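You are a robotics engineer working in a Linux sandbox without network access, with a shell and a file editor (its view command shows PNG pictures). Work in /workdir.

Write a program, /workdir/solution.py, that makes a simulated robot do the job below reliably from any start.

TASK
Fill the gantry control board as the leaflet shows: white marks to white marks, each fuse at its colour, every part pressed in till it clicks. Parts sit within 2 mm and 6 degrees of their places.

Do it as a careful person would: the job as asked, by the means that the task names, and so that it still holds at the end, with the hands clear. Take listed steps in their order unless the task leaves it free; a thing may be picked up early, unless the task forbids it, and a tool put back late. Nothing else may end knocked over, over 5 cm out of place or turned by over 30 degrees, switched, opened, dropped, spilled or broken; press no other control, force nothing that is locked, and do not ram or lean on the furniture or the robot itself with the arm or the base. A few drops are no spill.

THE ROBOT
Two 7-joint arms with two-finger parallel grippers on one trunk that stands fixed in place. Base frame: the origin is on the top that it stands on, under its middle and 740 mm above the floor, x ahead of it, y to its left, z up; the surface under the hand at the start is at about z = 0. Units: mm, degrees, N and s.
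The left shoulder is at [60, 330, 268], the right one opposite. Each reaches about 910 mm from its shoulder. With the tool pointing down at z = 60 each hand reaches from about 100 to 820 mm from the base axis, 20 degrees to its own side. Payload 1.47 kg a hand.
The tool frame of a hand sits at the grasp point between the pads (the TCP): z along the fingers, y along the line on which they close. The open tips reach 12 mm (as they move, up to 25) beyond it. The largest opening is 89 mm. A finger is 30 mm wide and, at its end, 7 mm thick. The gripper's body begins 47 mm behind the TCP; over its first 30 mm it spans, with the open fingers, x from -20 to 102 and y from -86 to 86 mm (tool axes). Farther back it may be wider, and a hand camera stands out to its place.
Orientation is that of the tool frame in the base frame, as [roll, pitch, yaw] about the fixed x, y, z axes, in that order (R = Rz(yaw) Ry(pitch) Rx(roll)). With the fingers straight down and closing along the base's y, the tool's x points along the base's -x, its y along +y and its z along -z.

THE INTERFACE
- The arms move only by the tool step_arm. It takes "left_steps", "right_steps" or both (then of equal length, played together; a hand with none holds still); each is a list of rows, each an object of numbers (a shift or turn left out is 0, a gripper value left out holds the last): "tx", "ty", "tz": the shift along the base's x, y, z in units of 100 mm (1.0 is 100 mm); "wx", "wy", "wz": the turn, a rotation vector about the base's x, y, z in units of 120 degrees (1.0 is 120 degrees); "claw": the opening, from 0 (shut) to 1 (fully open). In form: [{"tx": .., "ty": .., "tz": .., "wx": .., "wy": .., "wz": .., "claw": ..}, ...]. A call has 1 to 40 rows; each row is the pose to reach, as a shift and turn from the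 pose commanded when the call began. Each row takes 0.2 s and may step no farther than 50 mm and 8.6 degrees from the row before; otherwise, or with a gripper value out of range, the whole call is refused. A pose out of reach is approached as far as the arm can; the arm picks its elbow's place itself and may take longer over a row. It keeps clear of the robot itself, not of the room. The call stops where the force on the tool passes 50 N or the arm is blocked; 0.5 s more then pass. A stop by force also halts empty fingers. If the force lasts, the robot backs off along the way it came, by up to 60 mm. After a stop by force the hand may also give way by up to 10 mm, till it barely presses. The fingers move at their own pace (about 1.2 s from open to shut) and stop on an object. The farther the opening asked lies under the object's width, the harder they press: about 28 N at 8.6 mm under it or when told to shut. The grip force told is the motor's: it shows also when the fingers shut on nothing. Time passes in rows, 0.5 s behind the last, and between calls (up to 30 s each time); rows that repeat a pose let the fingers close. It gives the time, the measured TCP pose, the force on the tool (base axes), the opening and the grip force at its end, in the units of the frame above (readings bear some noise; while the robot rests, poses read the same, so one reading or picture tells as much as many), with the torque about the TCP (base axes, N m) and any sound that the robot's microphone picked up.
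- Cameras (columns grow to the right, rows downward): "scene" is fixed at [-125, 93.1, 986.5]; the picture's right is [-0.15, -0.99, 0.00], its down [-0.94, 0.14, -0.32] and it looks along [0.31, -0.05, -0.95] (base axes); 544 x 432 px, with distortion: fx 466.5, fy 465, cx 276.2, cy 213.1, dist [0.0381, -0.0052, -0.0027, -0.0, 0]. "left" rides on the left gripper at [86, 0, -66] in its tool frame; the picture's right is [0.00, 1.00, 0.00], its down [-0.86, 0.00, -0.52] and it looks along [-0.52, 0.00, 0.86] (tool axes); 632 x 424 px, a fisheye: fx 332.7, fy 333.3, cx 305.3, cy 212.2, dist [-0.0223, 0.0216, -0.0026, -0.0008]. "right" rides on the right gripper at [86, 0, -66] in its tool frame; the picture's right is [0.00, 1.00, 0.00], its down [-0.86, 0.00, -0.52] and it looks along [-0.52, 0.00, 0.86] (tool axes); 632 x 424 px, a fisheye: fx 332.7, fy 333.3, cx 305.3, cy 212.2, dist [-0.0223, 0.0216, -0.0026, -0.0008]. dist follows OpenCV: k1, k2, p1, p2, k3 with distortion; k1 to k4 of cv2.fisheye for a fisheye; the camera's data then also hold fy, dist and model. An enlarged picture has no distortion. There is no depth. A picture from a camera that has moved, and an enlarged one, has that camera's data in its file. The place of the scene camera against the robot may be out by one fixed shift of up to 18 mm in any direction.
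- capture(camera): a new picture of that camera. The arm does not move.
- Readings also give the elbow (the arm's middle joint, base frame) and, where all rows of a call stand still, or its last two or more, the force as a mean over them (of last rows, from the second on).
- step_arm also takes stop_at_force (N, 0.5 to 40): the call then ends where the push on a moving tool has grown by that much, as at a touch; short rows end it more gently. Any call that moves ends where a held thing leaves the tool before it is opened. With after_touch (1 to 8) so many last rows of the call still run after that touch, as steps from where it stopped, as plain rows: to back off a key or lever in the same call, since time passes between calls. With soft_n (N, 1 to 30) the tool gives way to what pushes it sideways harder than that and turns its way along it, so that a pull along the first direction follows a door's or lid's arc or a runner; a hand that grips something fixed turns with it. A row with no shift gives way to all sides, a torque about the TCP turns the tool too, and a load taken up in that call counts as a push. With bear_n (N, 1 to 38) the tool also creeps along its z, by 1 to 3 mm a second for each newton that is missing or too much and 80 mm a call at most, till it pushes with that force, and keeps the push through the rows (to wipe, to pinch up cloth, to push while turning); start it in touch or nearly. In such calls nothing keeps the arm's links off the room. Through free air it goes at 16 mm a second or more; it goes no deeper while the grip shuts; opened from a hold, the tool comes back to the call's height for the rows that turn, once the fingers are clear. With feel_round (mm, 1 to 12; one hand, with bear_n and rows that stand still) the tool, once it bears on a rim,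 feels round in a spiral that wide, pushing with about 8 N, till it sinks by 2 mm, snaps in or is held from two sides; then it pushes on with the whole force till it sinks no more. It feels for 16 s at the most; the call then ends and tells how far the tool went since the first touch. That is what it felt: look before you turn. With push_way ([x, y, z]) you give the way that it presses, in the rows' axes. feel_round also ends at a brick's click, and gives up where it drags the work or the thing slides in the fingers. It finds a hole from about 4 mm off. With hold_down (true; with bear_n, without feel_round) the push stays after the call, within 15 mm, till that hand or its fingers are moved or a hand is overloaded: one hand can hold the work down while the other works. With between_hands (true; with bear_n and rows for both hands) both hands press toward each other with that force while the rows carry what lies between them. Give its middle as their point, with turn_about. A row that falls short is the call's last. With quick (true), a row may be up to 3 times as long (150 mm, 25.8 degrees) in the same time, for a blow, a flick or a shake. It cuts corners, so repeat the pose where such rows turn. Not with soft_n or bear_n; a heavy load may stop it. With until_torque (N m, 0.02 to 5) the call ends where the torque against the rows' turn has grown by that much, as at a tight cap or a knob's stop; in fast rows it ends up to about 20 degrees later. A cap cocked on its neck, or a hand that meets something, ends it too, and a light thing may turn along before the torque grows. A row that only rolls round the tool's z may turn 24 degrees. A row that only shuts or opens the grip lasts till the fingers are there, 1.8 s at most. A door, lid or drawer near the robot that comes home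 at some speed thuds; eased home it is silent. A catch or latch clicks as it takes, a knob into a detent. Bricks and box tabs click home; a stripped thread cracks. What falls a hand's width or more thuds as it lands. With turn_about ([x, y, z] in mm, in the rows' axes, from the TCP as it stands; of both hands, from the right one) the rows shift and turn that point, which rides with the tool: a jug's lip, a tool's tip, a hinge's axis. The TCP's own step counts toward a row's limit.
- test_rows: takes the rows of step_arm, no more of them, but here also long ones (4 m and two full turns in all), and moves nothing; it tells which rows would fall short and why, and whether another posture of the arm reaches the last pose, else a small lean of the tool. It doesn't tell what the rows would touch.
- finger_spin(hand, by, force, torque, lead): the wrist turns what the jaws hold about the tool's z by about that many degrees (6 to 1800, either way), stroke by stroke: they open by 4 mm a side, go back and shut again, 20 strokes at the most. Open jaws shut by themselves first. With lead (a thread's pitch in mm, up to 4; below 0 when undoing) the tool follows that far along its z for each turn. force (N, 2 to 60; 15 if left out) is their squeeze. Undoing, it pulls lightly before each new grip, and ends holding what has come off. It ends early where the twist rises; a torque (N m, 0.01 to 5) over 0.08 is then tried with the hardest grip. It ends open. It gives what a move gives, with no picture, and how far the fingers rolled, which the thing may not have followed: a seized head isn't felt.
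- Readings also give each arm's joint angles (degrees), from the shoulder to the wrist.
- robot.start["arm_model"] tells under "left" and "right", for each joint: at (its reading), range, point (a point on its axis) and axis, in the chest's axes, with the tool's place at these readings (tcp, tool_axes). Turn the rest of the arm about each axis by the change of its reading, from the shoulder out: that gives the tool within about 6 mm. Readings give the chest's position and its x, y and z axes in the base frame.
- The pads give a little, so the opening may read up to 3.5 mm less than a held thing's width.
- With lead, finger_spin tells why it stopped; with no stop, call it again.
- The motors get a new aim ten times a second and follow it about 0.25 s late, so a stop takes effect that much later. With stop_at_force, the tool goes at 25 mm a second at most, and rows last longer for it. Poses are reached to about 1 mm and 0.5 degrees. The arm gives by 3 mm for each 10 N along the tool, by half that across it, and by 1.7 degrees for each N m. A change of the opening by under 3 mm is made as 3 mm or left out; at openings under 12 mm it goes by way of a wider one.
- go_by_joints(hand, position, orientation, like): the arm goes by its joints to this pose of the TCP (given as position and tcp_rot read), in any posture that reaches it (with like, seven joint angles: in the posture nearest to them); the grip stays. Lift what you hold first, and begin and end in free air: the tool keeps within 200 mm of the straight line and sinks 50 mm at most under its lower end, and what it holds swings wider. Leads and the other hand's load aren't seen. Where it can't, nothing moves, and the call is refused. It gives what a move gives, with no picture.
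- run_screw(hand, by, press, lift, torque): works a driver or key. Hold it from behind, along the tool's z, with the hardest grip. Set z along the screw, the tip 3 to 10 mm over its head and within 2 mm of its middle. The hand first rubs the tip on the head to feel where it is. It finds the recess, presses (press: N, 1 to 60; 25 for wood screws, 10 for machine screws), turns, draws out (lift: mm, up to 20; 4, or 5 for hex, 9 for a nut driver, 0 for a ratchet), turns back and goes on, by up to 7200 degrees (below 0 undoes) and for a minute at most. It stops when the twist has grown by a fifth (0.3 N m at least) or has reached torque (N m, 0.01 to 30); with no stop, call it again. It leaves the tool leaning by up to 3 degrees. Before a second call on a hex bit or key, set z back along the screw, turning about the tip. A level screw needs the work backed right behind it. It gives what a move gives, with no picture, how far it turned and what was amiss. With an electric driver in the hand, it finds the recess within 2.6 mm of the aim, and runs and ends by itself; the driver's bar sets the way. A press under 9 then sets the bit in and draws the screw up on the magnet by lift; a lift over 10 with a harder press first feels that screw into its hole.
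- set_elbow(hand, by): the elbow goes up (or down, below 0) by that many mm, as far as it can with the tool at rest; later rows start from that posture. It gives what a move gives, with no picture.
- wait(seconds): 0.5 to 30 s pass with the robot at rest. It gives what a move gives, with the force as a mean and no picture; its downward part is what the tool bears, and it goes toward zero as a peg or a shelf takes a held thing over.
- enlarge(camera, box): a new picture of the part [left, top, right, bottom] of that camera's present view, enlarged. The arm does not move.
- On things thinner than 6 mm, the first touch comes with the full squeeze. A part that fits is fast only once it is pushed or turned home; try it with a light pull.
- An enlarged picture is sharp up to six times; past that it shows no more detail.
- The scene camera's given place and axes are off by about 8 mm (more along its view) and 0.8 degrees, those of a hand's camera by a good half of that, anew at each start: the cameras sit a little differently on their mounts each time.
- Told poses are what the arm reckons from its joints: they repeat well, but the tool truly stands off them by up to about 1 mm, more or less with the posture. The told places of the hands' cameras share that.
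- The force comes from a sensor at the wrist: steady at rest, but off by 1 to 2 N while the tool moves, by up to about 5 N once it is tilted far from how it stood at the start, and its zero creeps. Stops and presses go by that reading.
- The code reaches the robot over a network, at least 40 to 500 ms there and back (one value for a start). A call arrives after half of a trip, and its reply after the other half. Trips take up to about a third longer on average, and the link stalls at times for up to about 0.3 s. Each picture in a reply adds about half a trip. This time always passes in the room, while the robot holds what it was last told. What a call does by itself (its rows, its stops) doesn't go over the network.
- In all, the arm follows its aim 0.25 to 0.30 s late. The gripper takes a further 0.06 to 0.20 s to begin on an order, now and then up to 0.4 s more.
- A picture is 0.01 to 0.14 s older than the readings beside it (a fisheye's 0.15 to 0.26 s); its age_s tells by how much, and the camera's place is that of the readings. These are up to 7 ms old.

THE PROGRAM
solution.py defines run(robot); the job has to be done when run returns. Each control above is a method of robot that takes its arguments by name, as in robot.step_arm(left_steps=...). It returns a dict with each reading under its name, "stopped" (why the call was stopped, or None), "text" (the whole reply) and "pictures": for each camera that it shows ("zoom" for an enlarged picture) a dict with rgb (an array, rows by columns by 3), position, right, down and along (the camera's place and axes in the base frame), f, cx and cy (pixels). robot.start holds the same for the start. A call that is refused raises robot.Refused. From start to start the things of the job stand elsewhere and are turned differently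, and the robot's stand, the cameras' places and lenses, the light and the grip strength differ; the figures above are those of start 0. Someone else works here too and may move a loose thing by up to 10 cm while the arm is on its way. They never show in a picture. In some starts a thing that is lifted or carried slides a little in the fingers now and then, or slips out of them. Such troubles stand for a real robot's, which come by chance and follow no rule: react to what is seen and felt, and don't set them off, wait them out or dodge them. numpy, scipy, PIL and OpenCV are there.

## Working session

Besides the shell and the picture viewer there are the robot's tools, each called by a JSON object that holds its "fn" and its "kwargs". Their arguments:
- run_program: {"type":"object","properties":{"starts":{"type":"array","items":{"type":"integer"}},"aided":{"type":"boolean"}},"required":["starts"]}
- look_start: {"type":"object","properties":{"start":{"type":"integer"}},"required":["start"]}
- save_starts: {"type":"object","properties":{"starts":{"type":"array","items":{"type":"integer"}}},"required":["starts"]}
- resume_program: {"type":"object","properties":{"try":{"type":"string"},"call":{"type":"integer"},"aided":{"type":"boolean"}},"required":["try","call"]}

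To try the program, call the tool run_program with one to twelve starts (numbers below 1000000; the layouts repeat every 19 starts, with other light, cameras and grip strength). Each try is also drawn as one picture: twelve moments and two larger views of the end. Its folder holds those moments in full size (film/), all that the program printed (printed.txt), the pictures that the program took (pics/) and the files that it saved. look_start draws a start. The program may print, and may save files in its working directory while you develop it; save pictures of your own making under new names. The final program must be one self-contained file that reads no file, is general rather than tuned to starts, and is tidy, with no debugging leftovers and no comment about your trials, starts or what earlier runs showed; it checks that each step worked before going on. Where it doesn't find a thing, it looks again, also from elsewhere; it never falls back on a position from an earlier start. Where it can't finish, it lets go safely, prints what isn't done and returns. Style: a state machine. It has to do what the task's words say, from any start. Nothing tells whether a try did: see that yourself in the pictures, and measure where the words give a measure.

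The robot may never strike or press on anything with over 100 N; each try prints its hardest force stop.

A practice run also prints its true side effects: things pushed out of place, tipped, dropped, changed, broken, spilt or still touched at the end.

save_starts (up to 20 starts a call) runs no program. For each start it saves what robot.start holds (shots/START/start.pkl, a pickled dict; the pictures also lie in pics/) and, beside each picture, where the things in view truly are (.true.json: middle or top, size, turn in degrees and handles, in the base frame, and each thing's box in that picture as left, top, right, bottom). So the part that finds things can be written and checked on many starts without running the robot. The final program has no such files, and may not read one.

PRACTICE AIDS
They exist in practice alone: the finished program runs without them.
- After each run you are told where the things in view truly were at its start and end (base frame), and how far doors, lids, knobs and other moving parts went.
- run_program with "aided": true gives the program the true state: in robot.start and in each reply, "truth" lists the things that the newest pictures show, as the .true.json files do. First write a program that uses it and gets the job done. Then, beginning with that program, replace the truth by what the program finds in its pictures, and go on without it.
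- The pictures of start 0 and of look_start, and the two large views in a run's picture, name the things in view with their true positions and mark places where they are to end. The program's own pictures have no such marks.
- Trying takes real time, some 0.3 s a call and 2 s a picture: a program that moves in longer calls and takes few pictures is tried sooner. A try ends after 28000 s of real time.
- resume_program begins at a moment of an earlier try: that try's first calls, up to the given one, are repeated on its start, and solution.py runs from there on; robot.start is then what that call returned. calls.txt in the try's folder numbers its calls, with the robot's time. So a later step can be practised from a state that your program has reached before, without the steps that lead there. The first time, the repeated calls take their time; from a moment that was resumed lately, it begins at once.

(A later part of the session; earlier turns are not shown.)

```bash
cd /workdir; cat src/a_geometry.py src/b_shape.py src/c_kit.py
```

```text
"""Fill the gantry control board as its leaflet shows.

Parts are found by colour and measured by fitting their shapes to the edges in
the hand cameras' pictures. A part that lies on its side is passed from hand to
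hand, so that every part goes into its socket from straight above. Lengths are
in mm, angles in degrees unless a name says otherwise, poses are 4 x 4 matrices.
"""
import itertools
import warnings
from dataclasses import dataclass, field, replace
from functools import lru_cache, partial

import cv2
import numpy as np
from scipy.optimize import least_squares
from scipy.sparse.csgraph import dijkstra
from scipy.spatial.transform import Rotation

X, Y, Z = np.eye(3)


# ---------------------------------------------------------------- geometry

def unit(v):
    v = np.asarray(v, float)
    return v / np.maximum(np.linalg.norm(v, axis=-1, keepdims=True), 1e-12)


def norm(v):
    return float(np.linalg.norm(v))


def frame(rotation=None, position=(0, 0, 0)):
    pose = np.eye(4)
    if rotation is not None:
        pose[:3, :3] = rotation
    pose[:3, 3] = position
    return pose


def shift(x=0.0, y=0.0, z=0.0):
    return frame(None, (x, y, z))


def turn(axis, degrees):
    return frame(cv2.Rodrigues(unit(axis) * np.radians(degrees))[0])


def axes(x, z, position=(0, 0, 0)):
    """The pose with this z axis and its x axis as near to x as can be."""
    z = unit(z)
    y = unit(np.cross(z, x))
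    return frame(np.column_stack([np.cross(y, z), y, z]), position)


def inverse(pose):
    return frame(pose[:3, :3].T, -pose[:3, :3].T @ pose[:3, 3])


def apply(pose, points):
    return np.asarray(points, float) @ pose[:3, :3].T + pose[:3, 3]


def squared_up(matrix):
    left, _, right = np.linalg.svd(matrix)
    return left @ right


def twist(step):
    """A pose from three shifts and a rotation vector in degrees."""
    return frame(cv2.Rodrigues(np.radians(step[3:6]))[0], step[:3])


def untwist(pose):
    return np.r_[pose[:3, 3], Rotation.from_matrix(pose[:3, :3]).as_rotvec(degrees=True)]


def gap(a, b):
    """How far two poses are apart, in mm and in degrees."""
    step = untwist(inverse(a) @ b)
    return norm(step[:3]), norm(step[3:])


def moved(pose, by):
    """The pose shifted along the base's axes."""
    return frame(None, by) @ pose


def placed(pose, position):
    return frame(pose[:3, :3], position)


def heading(v):
    return float(np.degrees(np.arctan2(v[1], v[0])))


def level(degrees):
    return np.array([np.cos(np.radians(degrees)), np.sin(np.radians(degrees)), 0.0])


def lean(v):
    """The angle between a direction and straight up."""
    return float(np.degrees(np.arccos(np.clip(unit(v)[2], -1, 1))))


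def wrap(degrees):
    return (degrees + 180.0) % 360.0 - 180.0


# ------------------------------------------------------------------ shapes

SHARP, SMOOTH, PAINT, BRIGHT, DARK = range(5)

# Colours as they show beside a table top of even grey.
PALETTE = {'table': (120, 120, 120), 'white': (215, 210, 195), 'metal': (180, 176, 168), 'pins': (120, 112, 90),
           'black': (50, 50, 48), 'navy': (45, 58, 125), 'shadow': (14, 24, 56), 'purple': (88, 45, 115),
           'green': (55, 135, 70), 'laminate': (35, 95, 55), 'brown': (105, 64, 38), 'pink': (210, 135, 150),
           'yellow': (205, 170, 45), 'blue': (50, 100, 185), 'red': (190, 45, 42), 'print': (95, 94, 90)}


def about(width, middle=0.0):
    return middle - width / 2, middle + width / 2


def block(x, y, z):
    """A box as one row: its middle, its half sizes and its nine axis figures."""
    spans = np.array([x, y, z], float)
    return np.r_[spans.mean(1), np.ptp(spans, axis=1) / 2, np.eye(3).ravel()]


def posed(pose, boxes):
    boxes = np.atleast_2d(boxes)
    return np.c_[apply(pose, boxes[:, :3]), boxes[:, 3:6], (pose[:3, :3] @ boxes[:, 6:].reshape(-1, 3, 3)).reshape(-1, 9)]


def box_gaps(first, second):
    """The distance, at least, between each pair of boxes; below 0 where they overlap."""
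    a, b = first[:, 6:].reshape(-1, 1, 3, 3), second[:, 6:].reshape(1, -1, 3, 3)
    half_a, half_b = first[:, None, 3:6], second[None, :, 3:6]
    rotation = a.transpose(0, 1, 3, 2) @ b
    size = np.abs(rotation)
    offset = ((second[None, :, :3] - first[:, None, :3])[..., None, :] @ a)[..., 0, :]
    along_a = np.abs(offset) - half_a - (size * half_b[..., None, :]).sum(-1)
    along_b = np.abs((offset[..., None] * rotation).sum(-2)) - half_b - (size * half_a[..., None]).sum(-2)
    p, q = [1, 2, 0], [2, 0, 1]
    across = (np.abs(offset[..., q, None] * rotation[..., p, :] - offset[..., p, None] * rotation[..., q, :])
              - half_a[..., p, None] * size[..., q, :] - half_a[..., q, None] * size[..., p, :]
              - half_b[..., None, p] * size[..., q] - half_b[..., None, q] * size[..., p])
    length = np.sqrt(np.maximum(1 - rotation ** 2, 1e-9))
    across = np.where(length > 0.05, across / length, -np.inf).max((-1, -2))
    apart = [np.where(g.max(-1) > 0, np.linalg.norm(np.maximum(g, 0), axis=-1), g.max(-1)) for g in (along_a, along_b)]
    return np.maximum(np.maximum(*apart), across)


def point_gaps(points, boxes):
    """The distance of each point from each box."""
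    local = ((points[:, None] - boxes[None, :, :3])[..., None, :] @ boxes[:, 6:].reshape(-1, 3, 3))[..., 0, :]
    return np.linalg.norm(np.maximum(np.abs(local) - boxes[:, 3:6], 0), axis=-1)


class Shape:
    """Convex solids with flat marks on them, and sample points along their edges."""

    def __init__(self):
        self.lines, self.faces, self.solids, self.corners, self.bumps = [], [], [], [], []

    def prism(self, colour, outline, bottom, top, radius=0.0, smooth=False, foot=True):
        """An upright solid on a counter-clockwise outline. Its edges are rounded by radius; a smooth
        solid has a sharp foot, and upright edges that show only in its silhouette."""
        outline = np.asarray(outline, float)
        low = np.c_[outline, np.full(len(outline), bottom)]
        high = np.c_[outline, np.full(len(outline), top)]
        walls = unit(np.cross(np.roll(low, -1, 0) - low, Z))
        faces, lower_radius = [(high, Z, colour), (low, -Z, colour)], 0.0 if smooth else radius
        for i, wall in enumerate(walls):
            j = (i + 1) % len(walls)
            self.lines.append((high[i], high[j], wall, Z, radius, SHARP))
            self.lines.append((low[i], high[i] - smooth * radius * Z, wall, walls[i - 1], lower_radius,
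                               SMOOTH if smooth else SHARP))
            if foot:
                self.lines.append((low[i], low[j], wall, -Z, lower_radius, SHARP))
            faces.append((np.array([low[i], low[j], high[j], high[i]]), wall, colour))
        self.faces.append(faces)
        limits = np.r_[(walls * low).sum(1), top - smooth * radius, -bottom]
        self.solids.append((np.vstack([walls, Z, -Z]), limits - 0.45 * lower_radius))
        self.corners.append(np.vstack([low, high]))
        return self

    def box(self, colour, x, y, z, **options):
        return self.prism(colour, [(x[0], y[0]), (x[1], y[0]), (x[1], y[1]), (x[0], y[1])], *z, **options)

    def bump(self, x, y, z):
        """A box that is in the fingers' way but has no clear edges."""
        self.bumps.append(block(x, y, z))
        return self

    def cylinder(self, colour, size, z, at=(0, 0), sides=24, **options):
        outline = [size / 2 * level(a)[:2] + at for a in np.arange(sides) * 360 / sides]
        return self.prism(colour, outline, *z, smooth=True, **options)

    def patch(self, colour, corners, normal, outlined=(0, 1, 2, 3)):
        """A flat mark on a face of the solid that was added last."""
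        corners = np.asarray(corners, float)
        kind = {'white': BRIGHT, 'black': DARK, 'shadow': DARK}.get(colour, PAINT)
        for i in outlined:
            a, b = corners[i], corners[(i + 1) % len(corners)]
            out = unit(np.cross(b - a, normal))
            self.lines.append((a, b, normal, out * np.sign(out @ (a - corners.mean(0))), 0.0, kind))
        self.faces[-1].append((corners, normal, colour))
        return self

    def mark(self, colour, x, y, z, facing=1, **options):
        """A rectangular mark; one of x, y and z is a number, the others are spans."""
        spans = [x, y, z]
        flat = next(i for i in range(3) if np.isscalar(spans[i]))
        a, b = (i for i in range(3) if i != flat)
        corners = np.full((4, 3), float(spans[flat]))
        corners[:, a] = np.array(spans[a])[[0, 1, 1, 0]]
        corners[:, b] = np.array(spans[b])[[0, 0, 1, 1]]
        return self.patch(colour, corners, facing * np.eye(3)[flat], **options)

    def finish(self, spacing=1.0):
        """Lay out the sample points and the tables that the other methods use."""
        a, b, first, second, radius, kind = (np.array(column) for column in zip(*self.lines))
        count = np.maximum(1, (np.linalg.norm(b - a, axis=1) / spacing - 0.7).astype(int))
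        self.line = np.repeat(np.arange(len(a)), count)
        self.share = np.concatenate([(np.arange(n) + 1.0) / (n + 1) for n in count])
        self.points = a[self.line] + (b - a)[self.line] * self.share[:, None]
        self.tangent = unit(b - a)[self.line]
        self.first, self.second = first[self.line], second[self.line]
        self.radius, self.kind = radius[self.line], kind[self.line]
        self.normals = np.vstack([normals for normals, _ in self.solids])
        self.offsets = np.concatenate([offsets for _, offsets in self.solids])
        self.starts = np.cumsum([0] + [len(offsets) for _, offsets in self.solids[:-1]])
        self.boxes = np.array([block(*zip(c.min(0), c.max(0))) for c in self.corners] + self.bumps)
        self.hull = np.vstack(self.corners)
        self.low, self.high = self.hull.min(0), self.hull.max(0)
        self.middle, self.span = (self.low + self.high) / 2, norm(self.high - self.low) / 2
        faces = [(solid, *face) for solid, faces in enumerate(self.faces) for face in faces]
        self.face_solid = np.array([face[0] for face in faces])
        self.face_corners = np.vstack([face[1] for face in faces])
        self.face_starts = np.cumsum([0] + [len(face[1]) for face in faces])
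        self.face_normals = np.array([face[2] for face in faces])
        self.face_colours = np.array([PALETTE[face[3]] for face in faces], float)
        return self

    def hides(self, points, eye):
        """Which of these points the solids hide from an eye (all in the shape's frame)."""
        rays = eye - points
        distance = np.linalg.norm(rays, axis=1, keepdims=True)
        depth = (self.offsets - 0.05 - points @ self.normals.T).astype(np.float32)
        slope = (rays / distance @ self.normals.T).astype(np.float32)
        slope[np.abs(slope) < 1e-6] = 1e-6
        reach = depth / slope
        enter = np.maximum.reduceat(np.where(slope < 0, reach, 0), self.starts, axis=1)
        leave = np.minimum.reduceat(np.where(slope > 0, reach, np.inf), self.starts, axis=1)
        return (np.maximum(enter, 0) + 0.1 < np.minimum(leave, distance)).any(1)

    def edges_from(self, eye):
        """The edge samples that show from an eye: their numbers, places and weights."""
        rays = unit(eye - self.points)
        first, second = (self.first * rays).sum(1), (self.second * rays).sum(1)
        outline = (first > 0) != (second > 0)
        crease = (first > 0.1) & (second > 0.1) & (self.kind == SHARP)
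        index = np.flatnonzero(np.where(self.kind >= PAINT, first > 0.2, outline | crease))
        corner = (self.first + self.second)[index]
        side = unit(np.cross(self.tangent[index], rays[index]))
        side *= np.sign((side * corner).sum(1))[:, None]
        side[crease[index]] = unit(corner[crease[index]])
        points = self.points[index] + self.radius[index, None] * (side - corner)
        weight = np.where(crease[index], np.where(self.radius[index] > 0, 0.15, 0.5), 1.0)
        free = ~self.hides(points, eye)
        return index[free], points[free], weight[free]

    def paint(self, canvas, pixels, eye, values):
        """Draw the faces that turn toward an eye (in the shape's frame), given their corners' pixels."""
        pixels = np.round(16 * np.clip(pixels, -3000, 3000)).astype(np.int32)
        front = ((eye - self.face_corners[self.face_starts[:-1]]) * self.face_normals).sum(1) > 0
        away = np.abs(eye[2] - self.boxes[:, 2]) + 0.01 * np.linalg.norm(eye - self.boxes[:, :3], axis=1)
        order = np.argsort(-away[self.face_solid], kind='stable')
        for i in order[front[order]]:
            cv2.fillConvexPoly(canvas, pixels[self.face_starts[i]:self.face_starts[i + 1]], values[i], cv2.LINE_8, 4)
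        return canvas


# ----------------------------------------------------------------- the kit
# A part's frame has its origin where it bears on its socket and, once it is
# seated, the board's axes. The board's frame lies on the table under its middle.

@dataclass(frozen=True)
class Hold:
    """Two opposite faces to grip: the axis across them, how far apart they are,
    their middle and their half sizes. A spare hold only serves to move the part."""
    axis: int
    width: float
    middle: tuple
    half: tuple
    spare: bool = False

    @property
    def points(self):
        grid = np.array(list(itertools.product(np.linspace(-0.92, 0.92, 12), repeat=2)))
        return self.middle + np.insert(grid, self.axis, 0, axis=1) * self.half

    @property
    def area(self):
        return 4 * np.delete(self.half, self.axis).prod()


@dataclass(eq=False)
class Kind:
    name: str
    shape: Shape
    colours: tuple
    holds: list
    rests: list
    grip_depth: float
    turns: tuple = (0,)
    round: bool = False


def processor_kind():
    shape = Shape().box('navy', about(50), about(22.1), (2.5, 4)).mark('white', (-24.35, -20.85), about(11.8), 4)
    for y in (-7.65, 7.65):
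        shape.mark('pins', about(39), about(1, y), 4, outlined=()).bump(about(39), about(1, y), (4, 5.3))
    shape.box('metal', about(26, -1), about(12), (4, 12.9), radius=0.5)
    shape.box('metal', (18.4, 24.7), about(7.7), (4, 7.6), radius=0.8)
    for y in (-7.65, 7.65):
        shape.box('pins', about(39), about(0.7, y), (-6, 0))
    holds = [Hold(1, 12, (-1, 0, 8.5), (13, 0, 4.4)), Hold(0, 26, (-1, 0, 10.5), (0, 6, 2.4), True),
             Hold(1, 22.1, (0, 0, 2), (25, 0, 2), True), Hold(0, 50, (0, 0, 2), (0, 11, 2), True),
             Hold(2, 18.9, (-1, 0, 3.45), (13, 6, 0), True)]
    return Kind('processor', shape.finish(), ('navy',), holds, [Z], 6.8)


def driver_kind():
    shape = Shape().box('purple', about(23), about(20.2), (2.45, 4)).mark('white', (-10.7, -7.4), about(11.7), 4)
    for y in (-7.6, 7.6):
        shape.mark('pins', about(18.9), about(1, y), 4, outlined=()).bump(about(18.9), about(1, y), (4, 5.3))
    shape.box('blue', about(13.8, 1.5), about(12.25), (4, 6.5)).mark('shadow', about(13.8, 1.5), about(12), 6.5, outlined=())
    for y in (np.arange(5) - 2) * 2.77:
        shape.box('blue', about(13.8, 1.5), about(1.17, y), (6.5, 16.8), foot=False)
        for side in (-1, 1):
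            if side * y < 5:
                shape.mark('shadow', about(13.8, 1.5), y + 0.585 * side, (6.5, 16.8), side, outlined=())
    for y in (-7.6, 7.6):
        shape.box('pins', about(18.9), about(0.7, y), (-6, 0))
    holds = [Hold(1, 12.25, (1.5, 0, 10.4), (6.9, 0, 6.4)), Hold(0, 13.8, (1.5, 0, 10.4), (0, 6.1, 6.4)),
             Hold(1, 20.2, (0, 0, 2), (11.5, 0, 2), True), Hold(0, 23, (0, 0, 2), (0, 10, 2), True),
             Hold(2, 22.8, (1.5, 0, 5.4), (6.9, 6.1, 0), True)]
    return Kind('driver', shape.finish(0.8), ('purple', 'blue'), holds, [Z], 10.0)


def terminal_kind():
    shape = Shape().box('green', about(13), about(22), (0, 15.9), radius=0.7)
    shape.mark('white', (-5.87, -3.73), about(19.2), 15.9).mark('white', -6.5, about(19.2), (10.6, 15), -1)
    for y in (np.arange(4) - 1.5) * 5.08:
        shape.mark('black', (3.04, 5.6), about(3.75, y), 15.9).mark('black', 6.5, about(3.75, y), (4, 11.05))
        shape.patch('white', [1.72 * level(a) + (-1.5, y, 15.9) for a in range(0, 360, 45)], Z, outlined=range(8))
    shape.prism('green', [(-3.3, -9), (1, -9), (3.5, -6.5), (3.5, 6.5), (1, 9), (-3.3, 9)], -8, 0)
    holds = [Hold(1, 22, (0, 0, 8), (6.5, 0, 8)), Hold(0, 13, (0, 0, 8), (0, 11, 8)),
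             Hold(2, 23.9, (0, 0, 3.95), (3.4, 9, 0), True)]
    return Kind('terminal block', shape.finish(0.8), ('green',), holds, [Z, X, -X], 11.0)


STRIPE = (-126, -54)


def capacitor_kind():
    shape = Shape().cylinder('brown', 18, (0, 32), sides=36, radius=1.8)
    stripe = [9.12 * level(a) for a in np.linspace(*STRIPE, 7)]
    for i, (a, b) in enumerate(zip(stripe, stripe[1:])):
        shape.patch('white', [a + 0.3 * Z, b + 0.3 * Z, b + 30.4 * Z, a + 30.4 * Z], unit(a + b),
                    outlined={0: (3,), 5: (1,)}.get(i, ()))
    shape.patch('metal', [7.25 * level(a) + 32 * Z for a in range(0, 360, 12)], Z, outlined=range(30))
    shape.cylinder('metal', 3.0, (-7, 0), (0, 4), sides=8).cylinder('metal', 1.8, (-7, 0), (0, -4), sides=8)
    holds = [Hold(1, 18, (0, 0, 15.5), (3, 0, 15.5)), Hold(2, 39, (0, 0, 12.5), (4, 4, 0), True)]
    rests = [level(a) for a in range(0, 360, 45)]
    return Kind('capacitor', shape.finish(0.8), ('brown',), holds, rests, 17.0, round=True)


def fuse_kind(colour):
    shape = Shape().box(colour, about(19), about(5.4), (0, 12.9), radius=0.5)
    for x in (-4.75, 4.75):
        shape.box('metal', about(5.4, x), about(0.7), (-6.95, 0))
    holds = [Hold(0, 19, (0, 0, 6.5), (0, 2.7, 6.4)), Hold(1, 5.4, (0, 0, 6.5), (9.5, 0, 6.4)),
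             Hold(2, 19.85, (0, 0, 3), (7.5, 2.7, 0), True)]
    return Kind(colour + ' fuse', shape.finish(0.6), (colour,), holds, [Y, X, -Z], 8.0, turns=(0, 180))


def relay_kind():
    shape = Shape().box('black', about(27), about(27), (0, 25), radius=1.2).mark('white', (-11.9, -8.1), about(20.2), 25)
    shape.mark('print', (0, 4), about(20), 25, outlined=())
    for y in (-8.45, 8.45):
        shape.box('pins', about(6.3), about(0.8, y), (-10, 0))
    shape.box('pins', about(0.8, 8.45), about(6.3), (-10, 0)).box('pins', about(6.3, -8.5), about(0.8), (-10, 0))
    holds = [Hold(1, 27, (0, 0, 12.5), (13.5, 0, 12.5)), Hold(0, 27, (0, 0, 12.5), (0, 13.5, 12.5)),
             Hold(2, 35, (0, 0, 7.5), (9, 9, 0), True)]
    return Kind('relay', shape.finish(), ('black',), holds, [Z], 15.0)


PROCESSOR, DRIVER, TERMINAL, CAPACITOR, RELAY = (
    make() for make in (processor_kind, driver_kind, terminal_kind, capacitor_kind, relay_kind))
YELLOW_FUSE, BLUE_FUSE, RED_FUSE = (fuse_kind(colour) for colour in ('yellow', 'blue', 'red'))
KINDS = [PROCESSOR, DRIVER, TERMINAL, CAPACITOR, YELLOW_FUSE, BLUE_FUSE, RED_FUSE, RELAY]
BOARD_TOP = 12.0


@dataclass(eq=False)
class Socket:
    name: str
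    kind: Kind
    place: tuple
    size: tuple
    colour: str
    mark: tuple

    @property
    def seat(self):
        return shift(*self.place, BOARD_TOP + self.size[2])


# In the order of the leaflet's steps. A mark is its colour, offset and size.
SOCKETS = [
    Socket('PROCESSOR', PROCESSOR, (22, -98), (46, 21, 8), 'black', ('white', (-27.6, 0), (3.55, 21.2))),
    *(Socket('DRIVER ' + name, DRIVER, (6, y), (25, 21, 8), 'black', ('white', (-17, 0), (3.55, 21.2)))
      for name, y in zip('XYZ', (85, 37, -11))),
    *(Socket('MOTOR ' + name, TERMINAL, (56, y), (13, 24, 10), 'green', ('white', (-11, 0), (3.55, 21.2)))
      for name, y in zip('XYZ', (85, 37, -11))),
    Socket('2200 uF', CAPACITOR, (32, -54), (20.8, 20.8, 9), 'white', ('white', (0, -15), (14.4, 3.2))),
    *(Socket(name, kind, (-50, y), (22, 9, 8.6), 'black', (kind.colours[0], (-16.2, 0), (4.5, 14.2)))
      for name, kind, y in (('20 A', YELLOW_FUSE, -74), ('15 A', BLUE_FUSE, -44), ('10 A', RED_FUSE, -14))),
    *(Socket('RELAY ' + name, RELAY, (-48, y), (30, 30, 12), 'white', ('white', (-19.6, 0), (3.55, 21.2)))
      for name, y in zip('AB', (88, 36))),
]


def board_shape(spacing):
    shape = Shape().box('laminate', about(160), about(240), (BOARD_TOP - 1.6, BOARD_TOP + 0.25), foot=False)
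    for socket in SOCKETS:
        colour, offset, size = socket.mark
        shape.mark(colour, *(about(s, p + o) for s, p, o in zip(size, socket.place, offset)), BOARD_TOP + 0.25)
    for socket in SOCKETS:
        (x, y), height = socket.place, (BOARD_TOP, BOARD_TOP + socket.size[2])
        if socket.kind.round:
            shape.cylinder(socket.colour, socket.size[0], height, (x, y), foot=False)
        else:
            shape.box(socket.colour, about(socket.size[0], x), about(socket.size[1], y), height, foot=False)
    return shape.finish(spacing)


BOARD, COARSE_BOARD = board_shape(1.2), board_shape(3.0)
BOARD_BOXES = np.vstack([BOARD.boxes[1:], block(about(160), about(240), (0, BOARD_TOP)),
                         block(about(166), about(251), (0, 4.5)),
                         *(block(about(7, x), about(7, y), (0, 8)) for x in (-44, 44) for y in (-122.5, 122.5)),
                         *(block(about(6, x), about(6, y), (0, BOARD_TOP + 3)) for x in (-75, 75) for y in (-115, 115))])
# What the arms keep out of, measured from the board: the wall, and the work of others at both sides.
SURROUNDINGS = np.array([block((405, 600), about(3000), (0, 1500)),
                         block((150, 405), (390, 1500), (0, 270)), block((150, 405), (-1500, -480), (0, 270)),
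                         block((-400, 150), (600, 1500), (0, 160)), block((-400, 150), (-1500, -600), (0, 160))])
HOLDER = Shape().box('pink', about(96), about(132), (0, 16), radius=0.6).finish(3.0)

# The leaflet's frame lies under the middle of its lower edge; the card leans back along x.
CARD_LEAN, CARD_SIZE = 30.0, (306.0, 420.0)
CARD_IN_LEAFLET = turn(Y, CARD_LEAN - 90)
CARD = Shape().box('white', (0, CARD_SIZE[0]), about(CARD_SIZE[1]), (-2, 0)).finish(6.0)
LEAFLET_BOXES = np.vstack([posed(CARD_IN_LEAFLET, block((0, CARD_SIZE[0]), about(CARD_SIZE[1] + 4), (-90, 3))),
                           block((60, 195), about(CARD_SIZE[1] + 4), (0, 80))])
```

```bash
cd /workdir; cat src/d_vision.py src/e_body.py src/f_rig.py
```

```text
# ------------------------------------------------------------------ vision

class View:
    """An undistorted picture with its camera's pose in the base frame."""

    def __init__(self, picture, camera, blockers=()):
        self.rgb = picture['rgb']
        self.f, self.centre = picture['f'], np.array([picture['cx'], picture['cy']])
        self.camera = camera
        self.blockers = list(blockers)
        self.size = np.array(self.rgb.shape[1::-1])
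        self.smooth = cv2.GaussianBlur(self.rgb.astype(np.float32), (0, 0), 0.8)

    @property
    def eye(self):
        return self.camera[:3, 3]

    def project(self, points):
        local = apply(inverse(self.camera), points)
        return self.f * local[..., :2] / np.maximum(local[..., 2:], 1e-3) + self.centre

    def rays(self, pixels):
        flat = (np.asarray(pixels, float) - self.centre) / self.f
        return np.concatenate([flat, np.ones_like(flat[..., :1])], -1) @ self.camera[:3, :3].T

    def at_height(self, pixels, z):
        rays = self.rays(pixels)
        return self.eye + rays * (z - self.eye[2]) / np.minimum(rays[..., 2:], -1e-3)

    def scale(self, point):
        """Pixels for each mm at this point."""
        return self.f / max(apply(inverse(self.camera), point)[2], 1.0)

    def shows(self, points, margin=3):
        """Which points lie in the picture with nothing known in front of them."""
        pixels = self.project(points)
        seen = ((pixels > margin) & (pixels < self.size - 1 - margin)).all(1)
        for shape, pose in self.blockers:
            if seen.any():
                back = inverse(pose)
                seen[seen] = ~shape.hides(apply(back, points[seen]), apply(back, self.eye))
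        return seen

    def outlines_before(self, point):
        """The pixels of the corners of each known solid that is nearer than a point."""
        ray, distance = unit(point - self.eye), norm(point - self.eye)
        for shape, pose in self.blockers:
            if norm(np.cross(apply(pose, shape.middle) - self.eye, ray)) < shape.span + 0.3 * distance:
                for corners in (apply(pose, corners) for corners in shape.corners):
                    if norm(corners.mean(0) - self.eye) < distance and ((corners - self.eye) @ self.camera[:3, 2]).min() > 5:
                        yield self.project(corners)

    def sample(self, image, pixels):
        return cv2.remap(image, pixels.astype(np.float32), None, cv2.INTER_LINEAR,
                         borderMode=cv2.BORDER_REPLICATE)


def told_camera(picture):
    rotation = np.column_stack([picture['right'], picture['down'], picture['along']])
    return frame(squared_up(rotation), picture['position'])


class Edges:
    """A shape's edge samples in one view, each with the picture's edges that cross its normal."""

    def __init__(self, view, shape, pose, reach):
        index, points, weight = shape.edges_from(apply(inverse(pose), view.eye))
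        seen = view.shows(apply(pose, points))
        self.view, self.index, self.points, self.weight = view, index[seen], points[seen], weight[seen]
        self.scale = view.scale(apply(pose, self.points.mean(0) if seen.any() else shape.middle))
        if not seen.any():
            return
        world = apply(pose, self.points)
        self.pixels = view.project(world)
        along = unit(view.project(world + 0.1 * shape.tangent[self.index] @ pose[:3, :3].T) - self.pixels)
        self.normal = along[:, ::-1] * (1, -1)
        outward = view.project(world + 0.1 * shape.second[self.index] @ pose[:3, :3].T) - self.pixels
        self.normal *= np.where((self.normal * outward).sum(1) < 0, -1, 1)[:, None]
        half = int(np.ceil(reach * self.scale)) + 3
        steps = np.arange(-half, half + 1)
        line = self.pixels[:, None] + steps[:, None] * self.normal[:, None]
        profile = sum(view.sample(view.smooth, line + aside * along[:, None]) for aside in (-1.5, 0, 1.5)) / 3
        slope = (profile[:, 2:] - profile[:, :-2]) / 2
        strength = np.linalg.norm(slope, axis=2)
        kind, rising = shape.kind[self.index, None], slope.sum(2) > 0
        wrong_way = ((kind == BRIGHT) & rising) | ((kind == DARK) & ~rising)
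        before, here, after = strength[:, :-2], strength[:, 1:-1], strength[:, 2:]
        peak = (here > before) & (here >= after) & (here > 2.0) & ~wrong_way[:, 1:-1]
        self.offsets = steps[2:-2] + 0.5 * (before - after) / np.minimum(before - 2 * here + after, -1e-6)
        relative = here / np.maximum((here * peak).max(1, keepdims=True), 1e-6)
        self.quality = peak * np.minimum(here / 6.0, 1.0) * np.minimum(0.25 + 1.5 * relative, 1.0)

    def match(self, pose, width):
        """For each sample at this pose: how far off its best edge lies (mm), and that match's worth."""
        now = ((self.view.project(apply(pose, self.points)) - self.pixels) * self.normal).sum(1)
        error = (self.offsets - now[:, None]) / self.scale
        worth = self.quality / (1 + (error / max(width, 0.6 / self.scale)) ** 2) ** 2
        best = (np.arange(len(error)), worth.argmax(1))
        return error[best], worth[best]

    def slopes(self, pose):
        """How each sample moves along its normal (mm) with a twist of the shape in its own frame."""
        to_camera = inverse(self.view.camera) @ pose
        local = apply(to_camera, self.points)
        pull = np.c_[self.normal, -(self.normal * local[:, :2]).sum(1) / local[:, 2]]
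        pull = (pull * self.view.f / local[:, 2:] / self.scale) @ to_camera[:3, :3]
        return np.c_[pull, np.radians(np.cross(self.points, pull))]


@dataclass
class Fit:
    pose: np.ndarray
    support: float


def fit_edges(views, shape, pose, stiffness, reaches=(2.5, 1.2, 0.5)):
    """Move a shape till its edges lie on those of the pictures. The
    stiffness (6 x 6, in the shape's frame) ties it to its first pose."""
    anchor, support = pose, 0.0
    for reach in reaches:
        found = [edges for edges in (Edges(view, shape, pose, reach) for view in views) if len(edges.index)]
        if sum(len(edges.index) for edges in found) < 12:
            return Fit(pose, 0.0)
        for width in reach * np.array([0.8, 0.55, 0.4, 0.3]):
            information, push = np.zeros((6, 6)), np.zeros(6)
            for edges in found:
                error, worth = edges.match(pose, width)
                slopes = edges.slopes(pose)
                weighted = slopes.T * (worth * edges.weight / (0.1 + 0.6 * width) ** 2)
                seen, pull = weighted @ slopes, weighted @ error
                # A shape's apparent size tells its distance only roughly.
                doubt = np.r_[0.15 / shape.span * (shape.middle - apply(inverse(pose), edges.view.eye)), 0, 0, 0]
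                tied = seen @ doubt
                information += seen - np.outer(tied, tied) / (1 + doubt @ tied)
                push += pull - tied * (doubt @ pull) / (1 + doubt @ tied)
            astray = untwist(inverse(anchor) @ pose)
            pose = pose @ twist(np.linalg.solve(information + stiffness, push - stiffness @ astray))
        support = (sum(edges.match(pose, 0.45)[1] @ edges.weight for edges in found)
                   / sum(edges.weight.sum() for edges in found))
    return Fit(pose, support)


def turned_stiffness(stiffness, pose):
    """A stiffness as it is for a shape that has this pose in the stiffness's frame."""
    both = np.kron(np.eye(2), pose[:3, :3])
    return both.T @ stiffness @ both


def spring(shifts, turns, pose=np.eye(4)):
    """The stiffness that allows these shifts (mm) and turns (degrees), given along
    the axes of a frame in which the shape has this pose."""
    return turned_stiffness(np.diag(1.0 / np.r_[np.broadcast_to(shifts, 3), np.broadcast_to(turns, 3)] ** 2), pose)


# ------------------------------------------------------- the robot's body

HANDS = ('left', 'right')
OTHER = {'left': 'right', 'right': 'left'}
SIDE = {'left': 1.0, 'right': -1.0}
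FULL_OPENING = 89.0
PAD_HALF_WIDTH, FINGER_THICKNESS = 15.0, 7.0
CAMERA_IN_TOOL = frame(np.column_stack([Y, unit((-0.855, 0, -0.519)), unit((-0.519, 0, 0.855))]), (86, 0, -66))
MAST = np.array([block((-110, 44), about(80), (0, 45)), block((-110, 48), about(48), (0, 100)),
                 block((-200, 0), about(48), (0, 1100))])
TABLE = block((-300, 900), about(2000), (-100, 0))[None]


def tip_reach(opening):
    """How far the fingertips stand beyond the TCP."""
    return 25.1 - 50 + np.sqrt(50 ** 2 - ((opening - 22) / 2) ** 2)


def finger_boxes(narrow, wide):
    """The room that the fingers take between two openings, in the tool's frame."""
    tip, inner, outer = tip_reach(np.clip(22, narrow, wide)), narrow / 2, wide / 2
    spans = [(about(2 * PAD_HALF_WIDTH), FINGER_THICKNESS, (tip - 41, tip)), (about(17), 12.5, (tip - 36, tip - 4.5))]
    return np.array([block(x, (side * inner, side * (outer + thickness)), z)
                     for x, thickness, z in spans for side in (1, -1)])


def palm_boxes(opening):
    """The gripper above its fingers, with the camera and the wrist, in the tool's frame."""
    return np.array([block(about(28), about(opening + 36), (-48, tip_reach(opening) - 34)),
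                     block(about(18), about(104 + 0.8 * opening), (-88, -24)),
                     block((-26, 33), about(104), (-100, -44)), block((-37, 37), about(104), (-150, -100)),
                     block((-58, -26), about(42), (-120, -75)), block((72, 110), about(46), (-100, -55)),
                     block((30, 85), about(14), (-128, -85))])


def finger_shape(opening):
    """What the fingers hide from a camera."""
    shape = Shape()
    for box in np.vstack([finger_boxes(opening, opening), palm_boxes(opening)[1:3]]):
        shape.box('black', *zip(box[:3] - box[3:6] - 1.0, box[:3] + box[3:6] + 1.0))
    return shape.finish(1000.0)


class Arm:
    """The kinematics of one arm, and balls that stand for its links."""

    # Each ball: the joints before it, its place when all joints read 0 (from the
    # arm's foot, y toward the robot's middle) and its radius.
    BALLS = ([(0, (0, 0, z), 73 if z < 60 else 66) for z in (10, 45, 85, 125, 160, 195)]
             + [(1, (0, y, z), 66) for y, z in ((0, 230), (-5, 270), (35, 268))]
             + [(2, (0, 72, z), 56) for z in (262, 305, 350, 395)] + [(2, (0, 15, 430), 56)]
             + [(3, (10, 0, 495), 52), (3, (52, 0, 561), 58), (4, (45, 55, 561), 50), (4, (45, -55, 561), 50)]
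             + [(4, (-25, 0, z), 48) for z in (640, 690, 740)]
             + [(5, (-25, 0, 790), 48), (5, (-25, 0, 845), 58), (5, (-25, 35, 900), 48), (5, (-25, -35, 900), 48)]
             + [(6, (-101, 0, z), 46) for z in (880, 920, 960, 1000)])

    def __init__(self, hand, start):
        model, chest = start['arm_model'][hand], np.array(start['chest position'])
        self.limits = np.array(model['range'], float)
        self.points, self.axes = np.array(model['point']) + chest, unit(model['axis'])
        links = self.links(-np.array(model['at']))
        self.tool = links[7] @ frame(squared_up(np.array(model['tool_axes']).T), np.array(model['tcp']) + chest)
        self.points = np.array([apply(link, point) for link, point in zip(links, self.points)])
        self.axes = np.array([link[:3, :3] @ axis for link, axis in zip(links, self.axes)])
        self.foot, self.side = self.points[0] * (1, 1, 0), SIDE[hand]
        self.ball_links = np.array([ball[0] for ball in self.BALLS])
        self.ball_places = np.array([ball[1] for ball in self.BALLS]) * (1, -self.side, 1) + self.foot
        self.radii = np.array([ball[2] for ball in self.BALLS], float)

    def links(self, joints):
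        links = [np.eye(4)]
        for point, axis, angle in zip(self.points, self.axes, np.radians(joints)):
            rotation = cv2.Rodrigues(axis * angle)[0]
            links.append(links[-1] @ frame(rotation, point - rotation @ point))
        return np.array(links)

    def pose(self, joints):
        return self.links(joints)[7] @ self.tool

    def balls(self, joints):
        links = self.links(joints)[self.ball_links]
        return (links[:, :3, :3] @ self.ball_places[..., None])[..., 0] + links[:, :3, 3]

    def solve(self, pose, near=None):
        """Joint angles for a tool pose, well inside their limits, or None. Without
        angles to stay near, the elbow is up and the wrist as straight as it can be."""
        if near is not None:
            return self.settle(pose, np.array(near, float), False)
        wrist = pose[:3, 3] - 220 * pose[:3, 2] - self.foot
        far = norm(wrist[:2])
        joints = np.array([-self.side * heading(wrist), (far - 330) / 8, 0, np.clip(215 - far / 4.5, 60, 170), 0, 50, 0])
        flange = self.links(joints)[4][:3, :3].T @ pose[:3, 2]
        options = []
        for roll, bend in itertools.product(range(-120, 121, 30), range(-20, 141, 20)):
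            trial = np.r_[0, 0, 0, 0, roll, bend]
            direction = turn(self.axes[4], roll)[:3, :3] @ turn(self.axes[5], bend)[:3, :3] @ self.tool[:3, 2]
            options.append((direction @ flange - abs(roll) / 3000, trial[4], trial[5]))
        joints[4:6] = max(options)[1:]
        rest = self.pose(joints)[:3, :3].T @ pose[:3, 0]
        joints[6] = heading(rest) * np.sign(self.axes[6] @ self.tool[:3, 2])
        return self.settle(pose, joints, True)

    def settle(self, pose, joints, straighten):
        ease = np.array([1, 1, 0.5, 1, 0.8, 1, 1])
        for count in range(40):
            links = self.links(joints)
            now = links[7] @ self.tool
            error = np.r_[(pose - now)[:3, 3] / 300, cv2.Rodrigues(pose[:3, :3] @ now[:3, :3].T)[0].ravel()]
            shaping = straighten and count < 8
            if norm(error) < 1e-3 and not shaping:
                inside = (joints > self.limits[:, 0] + (6, 4, 6, 8, 6, 4, 8)) & (joints < self.limits[:, 1] - (6, 4, 6, 3, 6, 4, 8))
                return joints if inside.all() else None
            spin = (links[:7, :3, :3] @ self.axes[..., None])[..., 0]
            pivots = (links[:7, :3, :3] @ self.points[..., None])[..., 0] + links[:7, :3, 3]
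            slopes = np.c_[np.cross(spin, now[:3, 3] - pivots) / 300, spin].T * ease
            wish = -np.radians(joints) * (0, 0, 0.8, 0, 0.05, 0, 0) * shaping
            step = wish + slopes.T @ np.linalg.solve(slopes @ slopes.T + 1e-4 * np.eye(6), error - slopes @ wish)
            joints = joints + np.degrees(ease * step * min(1.0, 0.5 / max(np.abs(step).max(), 1e-9)))
            if straighten:
                joints[[0, 2, 4, 6]] = wrap(joints[[0, 2, 4, 6]])
        return None


# ------------------------------------------------------------ the controls

class Trouble(Exception):
    """A step did not work as planned."""


class Refusal(Trouble):
    """The robot would not make a move."""


class Stopped(Trouble):
    """A move was cut short by a force or by a part that left the fingers."""


def works(step, *arguments):
    """Try a step that has alternatives. A move that was cut short is still a trouble."""
    try:
        step(*arguments)
    except Stopped:
        raise
    except Trouble:
        return False
    return True


def pose_arguments(pose):
    with warnings.catch_warnings():
        warnings.simplefilter('ignore')
        angles = Rotation.from_matrix(pose[:3, :3]).as_euler('xyz', degrees=True)
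    return {'position': pose[:3, 3].tolist(), 'orientation': angles.tolist()}


class Rig:
    """The robot's controls and cameras in terms of poses, and what it last reported."""

    def __init__(self, robot):
        self.robot, self.reading = robot, dict(robot.start)
        self.arms = {hand: Arm(hand, robot.start) for hand in HANDS}
        self.lenses = {hand: robot.start['pictures'][hand] for hand in HANDS}
        self.aim = {hand: self.tool(hand) for hand in HANDS}
        self.mount = {hand: inverse(self.tool(hand)) @ told_camera(self.lenses[hand]) for hand in HANDS}
        self.correction = {hand: np.eye(4) for hand in HANDS}
        self.at_rest, self.clicks, self.pops = True, 0, []

    def tool(self, hand):
        rotation = Rotation.from_euler('xyz', self.reading[hand + '_tcp_rot'], degrees=True)
        return frame(rotation.as_matrix(), self.reading[hand + '_position'])

    def camera(self, hand):
        return self.tool(hand) @ self.mount[hand] @ self.correction[hand]

    def joints(self, hand):
        return np.array(self.reading[hand + '_joint angles'], float)

    def opening(self, hand):
        return float(self.reading[hand + '_gripper_width'])

    def call(self, control, **arguments):
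        try:
            reply = getattr(self.robot, control)(**arguments)
        except self.robot.Refused as refusal:
            raise Refusal(f'{control} was refused: {refusal}') from None
        self.reading.update(reply)
        heard = str(reply.get('heard'))
        self.clicks += 'snap' in heard or 'click' in heard
        if 'pop' in heard:
            self.pops += [self.tool(hand)[:3, 3] for hand in HANDS]
        return reply

    def rest(self):
        if not self.at_rest:
            self.call('wait', seconds=0.5)
            self.at_rest = True

    def rows(self, hand, pose, pace):
        """The rows of a straight way from the commanded pose, of at most pace mm each."""
        start = self.aim[hand]
        way = untwist(frame(pose[:3, :3] @ start[:3, :3].T, (pose - start)[:3, 3]))
        count = int(np.clip(np.ceil(max(norm(way[:3]) / pace, norm(way[3:]) / 6)), 1, 36))
        scaled = way / np.repeat((100, 120), 3)
        return [dict(zip(('tx', 'ty', 'tz', 'wx', 'wy', 'wz'), (scaled * (i + 1) / count).tolist()))
                for i in range(count)]

    def step(self, hand, rows, pose=None, **options):
        """Play rows that end at this pose. Tells why they were stopped, if they were."""
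        stopped = self.call('step_arm', **{hand + '_steps': rows}, **options)['stopped']
        self.at_rest = False
        self.aim[hand] = self.tool(hand) if stopped or pose is None else pose
        return stopped

    def glide(self, hand, pose, pace=30.0):
        """Go straight to a pose through free air."""
        stopped = self.step(hand, self.rows(hand, pose, pace), pose)
        self.check_arrival(hand, pose, stopped, 8.0)

    def feel(self, hand, pose, force=4.0, pace=4.0):
        """Go straight to a pose, but stop at a touch. Tells whether there was one."""
        stopped = self.step(hand, self.rows(hand, pose, pace), pose, stop_at_force=force)
        if not stopped:
            self.check_arrival(hand, pose, None)
        return bool(stopped)

    def bear(self, hand, force, rows, **options):
        """Press straight down with a force for a number of rows. Tells whether something clicked."""
        clicks = self.clicks
        self.step(hand, [{'tz': 0.0}] * rows, bear_n=force, push_way=(-Z).tolist(), **options)
        return self.clicks > clicks

    def swing(self, hand, pose, joints):
        """Go to a pose by the joints."""
        stopped = self.call('go_by_joints', hand=hand, like=joints.tolist(), **pose_arguments(pose))['stopped']
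        self.at_rest, self.aim[hand] = False, pose
        self.check_arrival(hand, pose, stopped)

    def check_arrival(self, hand, pose, stopped, slack=3.0):
        distance, angle = gap(self.tool(hand), pose)
        if stopped or max(distance, angle) > 2.0:
            self.aim[hand] = self.tool(hand)
        if stopped:
            raise Stopped(f'the {hand} hand was {stopped}')
        if max(distance, angle) > slack:
            raise Trouble(f'the {hand} hand ends {distance:.0f} mm from its aim')

    def reaches(self, hand, pose):
        """Whether the robot can go straight to this pose without meeting itself."""
        reply = self.robot.test_rows(**{hand + '_steps': self.rows(hand, pose, 15.0)})
        return 'every row is in reach' in reply['text']

    def grip(self, hand, opening):
        """Open or shut the fingers, and tell how far apart they end."""
        row = {'claw': float(np.clip(opening / FULL_OPENING, 0, 1))}
        self.step(hand, [row, row], self.aim[hand])
        return self.opening(hand)

    def pixel(self, hand, point):
        """Where a point shows in a hand's fisheye picture."""
        lens, local = self.lenses[hand], apply(inverse(self.camera(hand)), point)
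        angle = np.arctan2(norm(local[:2]), local[2])
        bent = angle * (1 + np.asarray(lens['dist']) @ angle ** np.arange(2, 9, 2))
        return bent * unit(local[:2]) * (lens['f'], lens['fy']) + (lens['cx'], lens['cy'])

    def look(self, hand, point, radius):
        """An enlarged picture of what lies within a radius of a point."""
        self.rest()
        lens = self.lenses[hand]
        size = np.array(lens['rgb'].shape[1::-1])
        half = np.minimum(lens['f'] * np.arctan2(radius, norm(point - self.camera(hand)[:3, 3])), size / 2)
        middle = np.clip(self.pixel(hand, point), half, size - half)
        box = np.r_[middle - half, middle + half].round().astype(int).tolist()
        picture = self.call('enlarge', camera=hand, box=box)['pictures']['zoom']
        fingers = (finger_shape(self.opening(hand)), self.tool(hand))
        return View(picture, self.camera(hand), [fingers])
```

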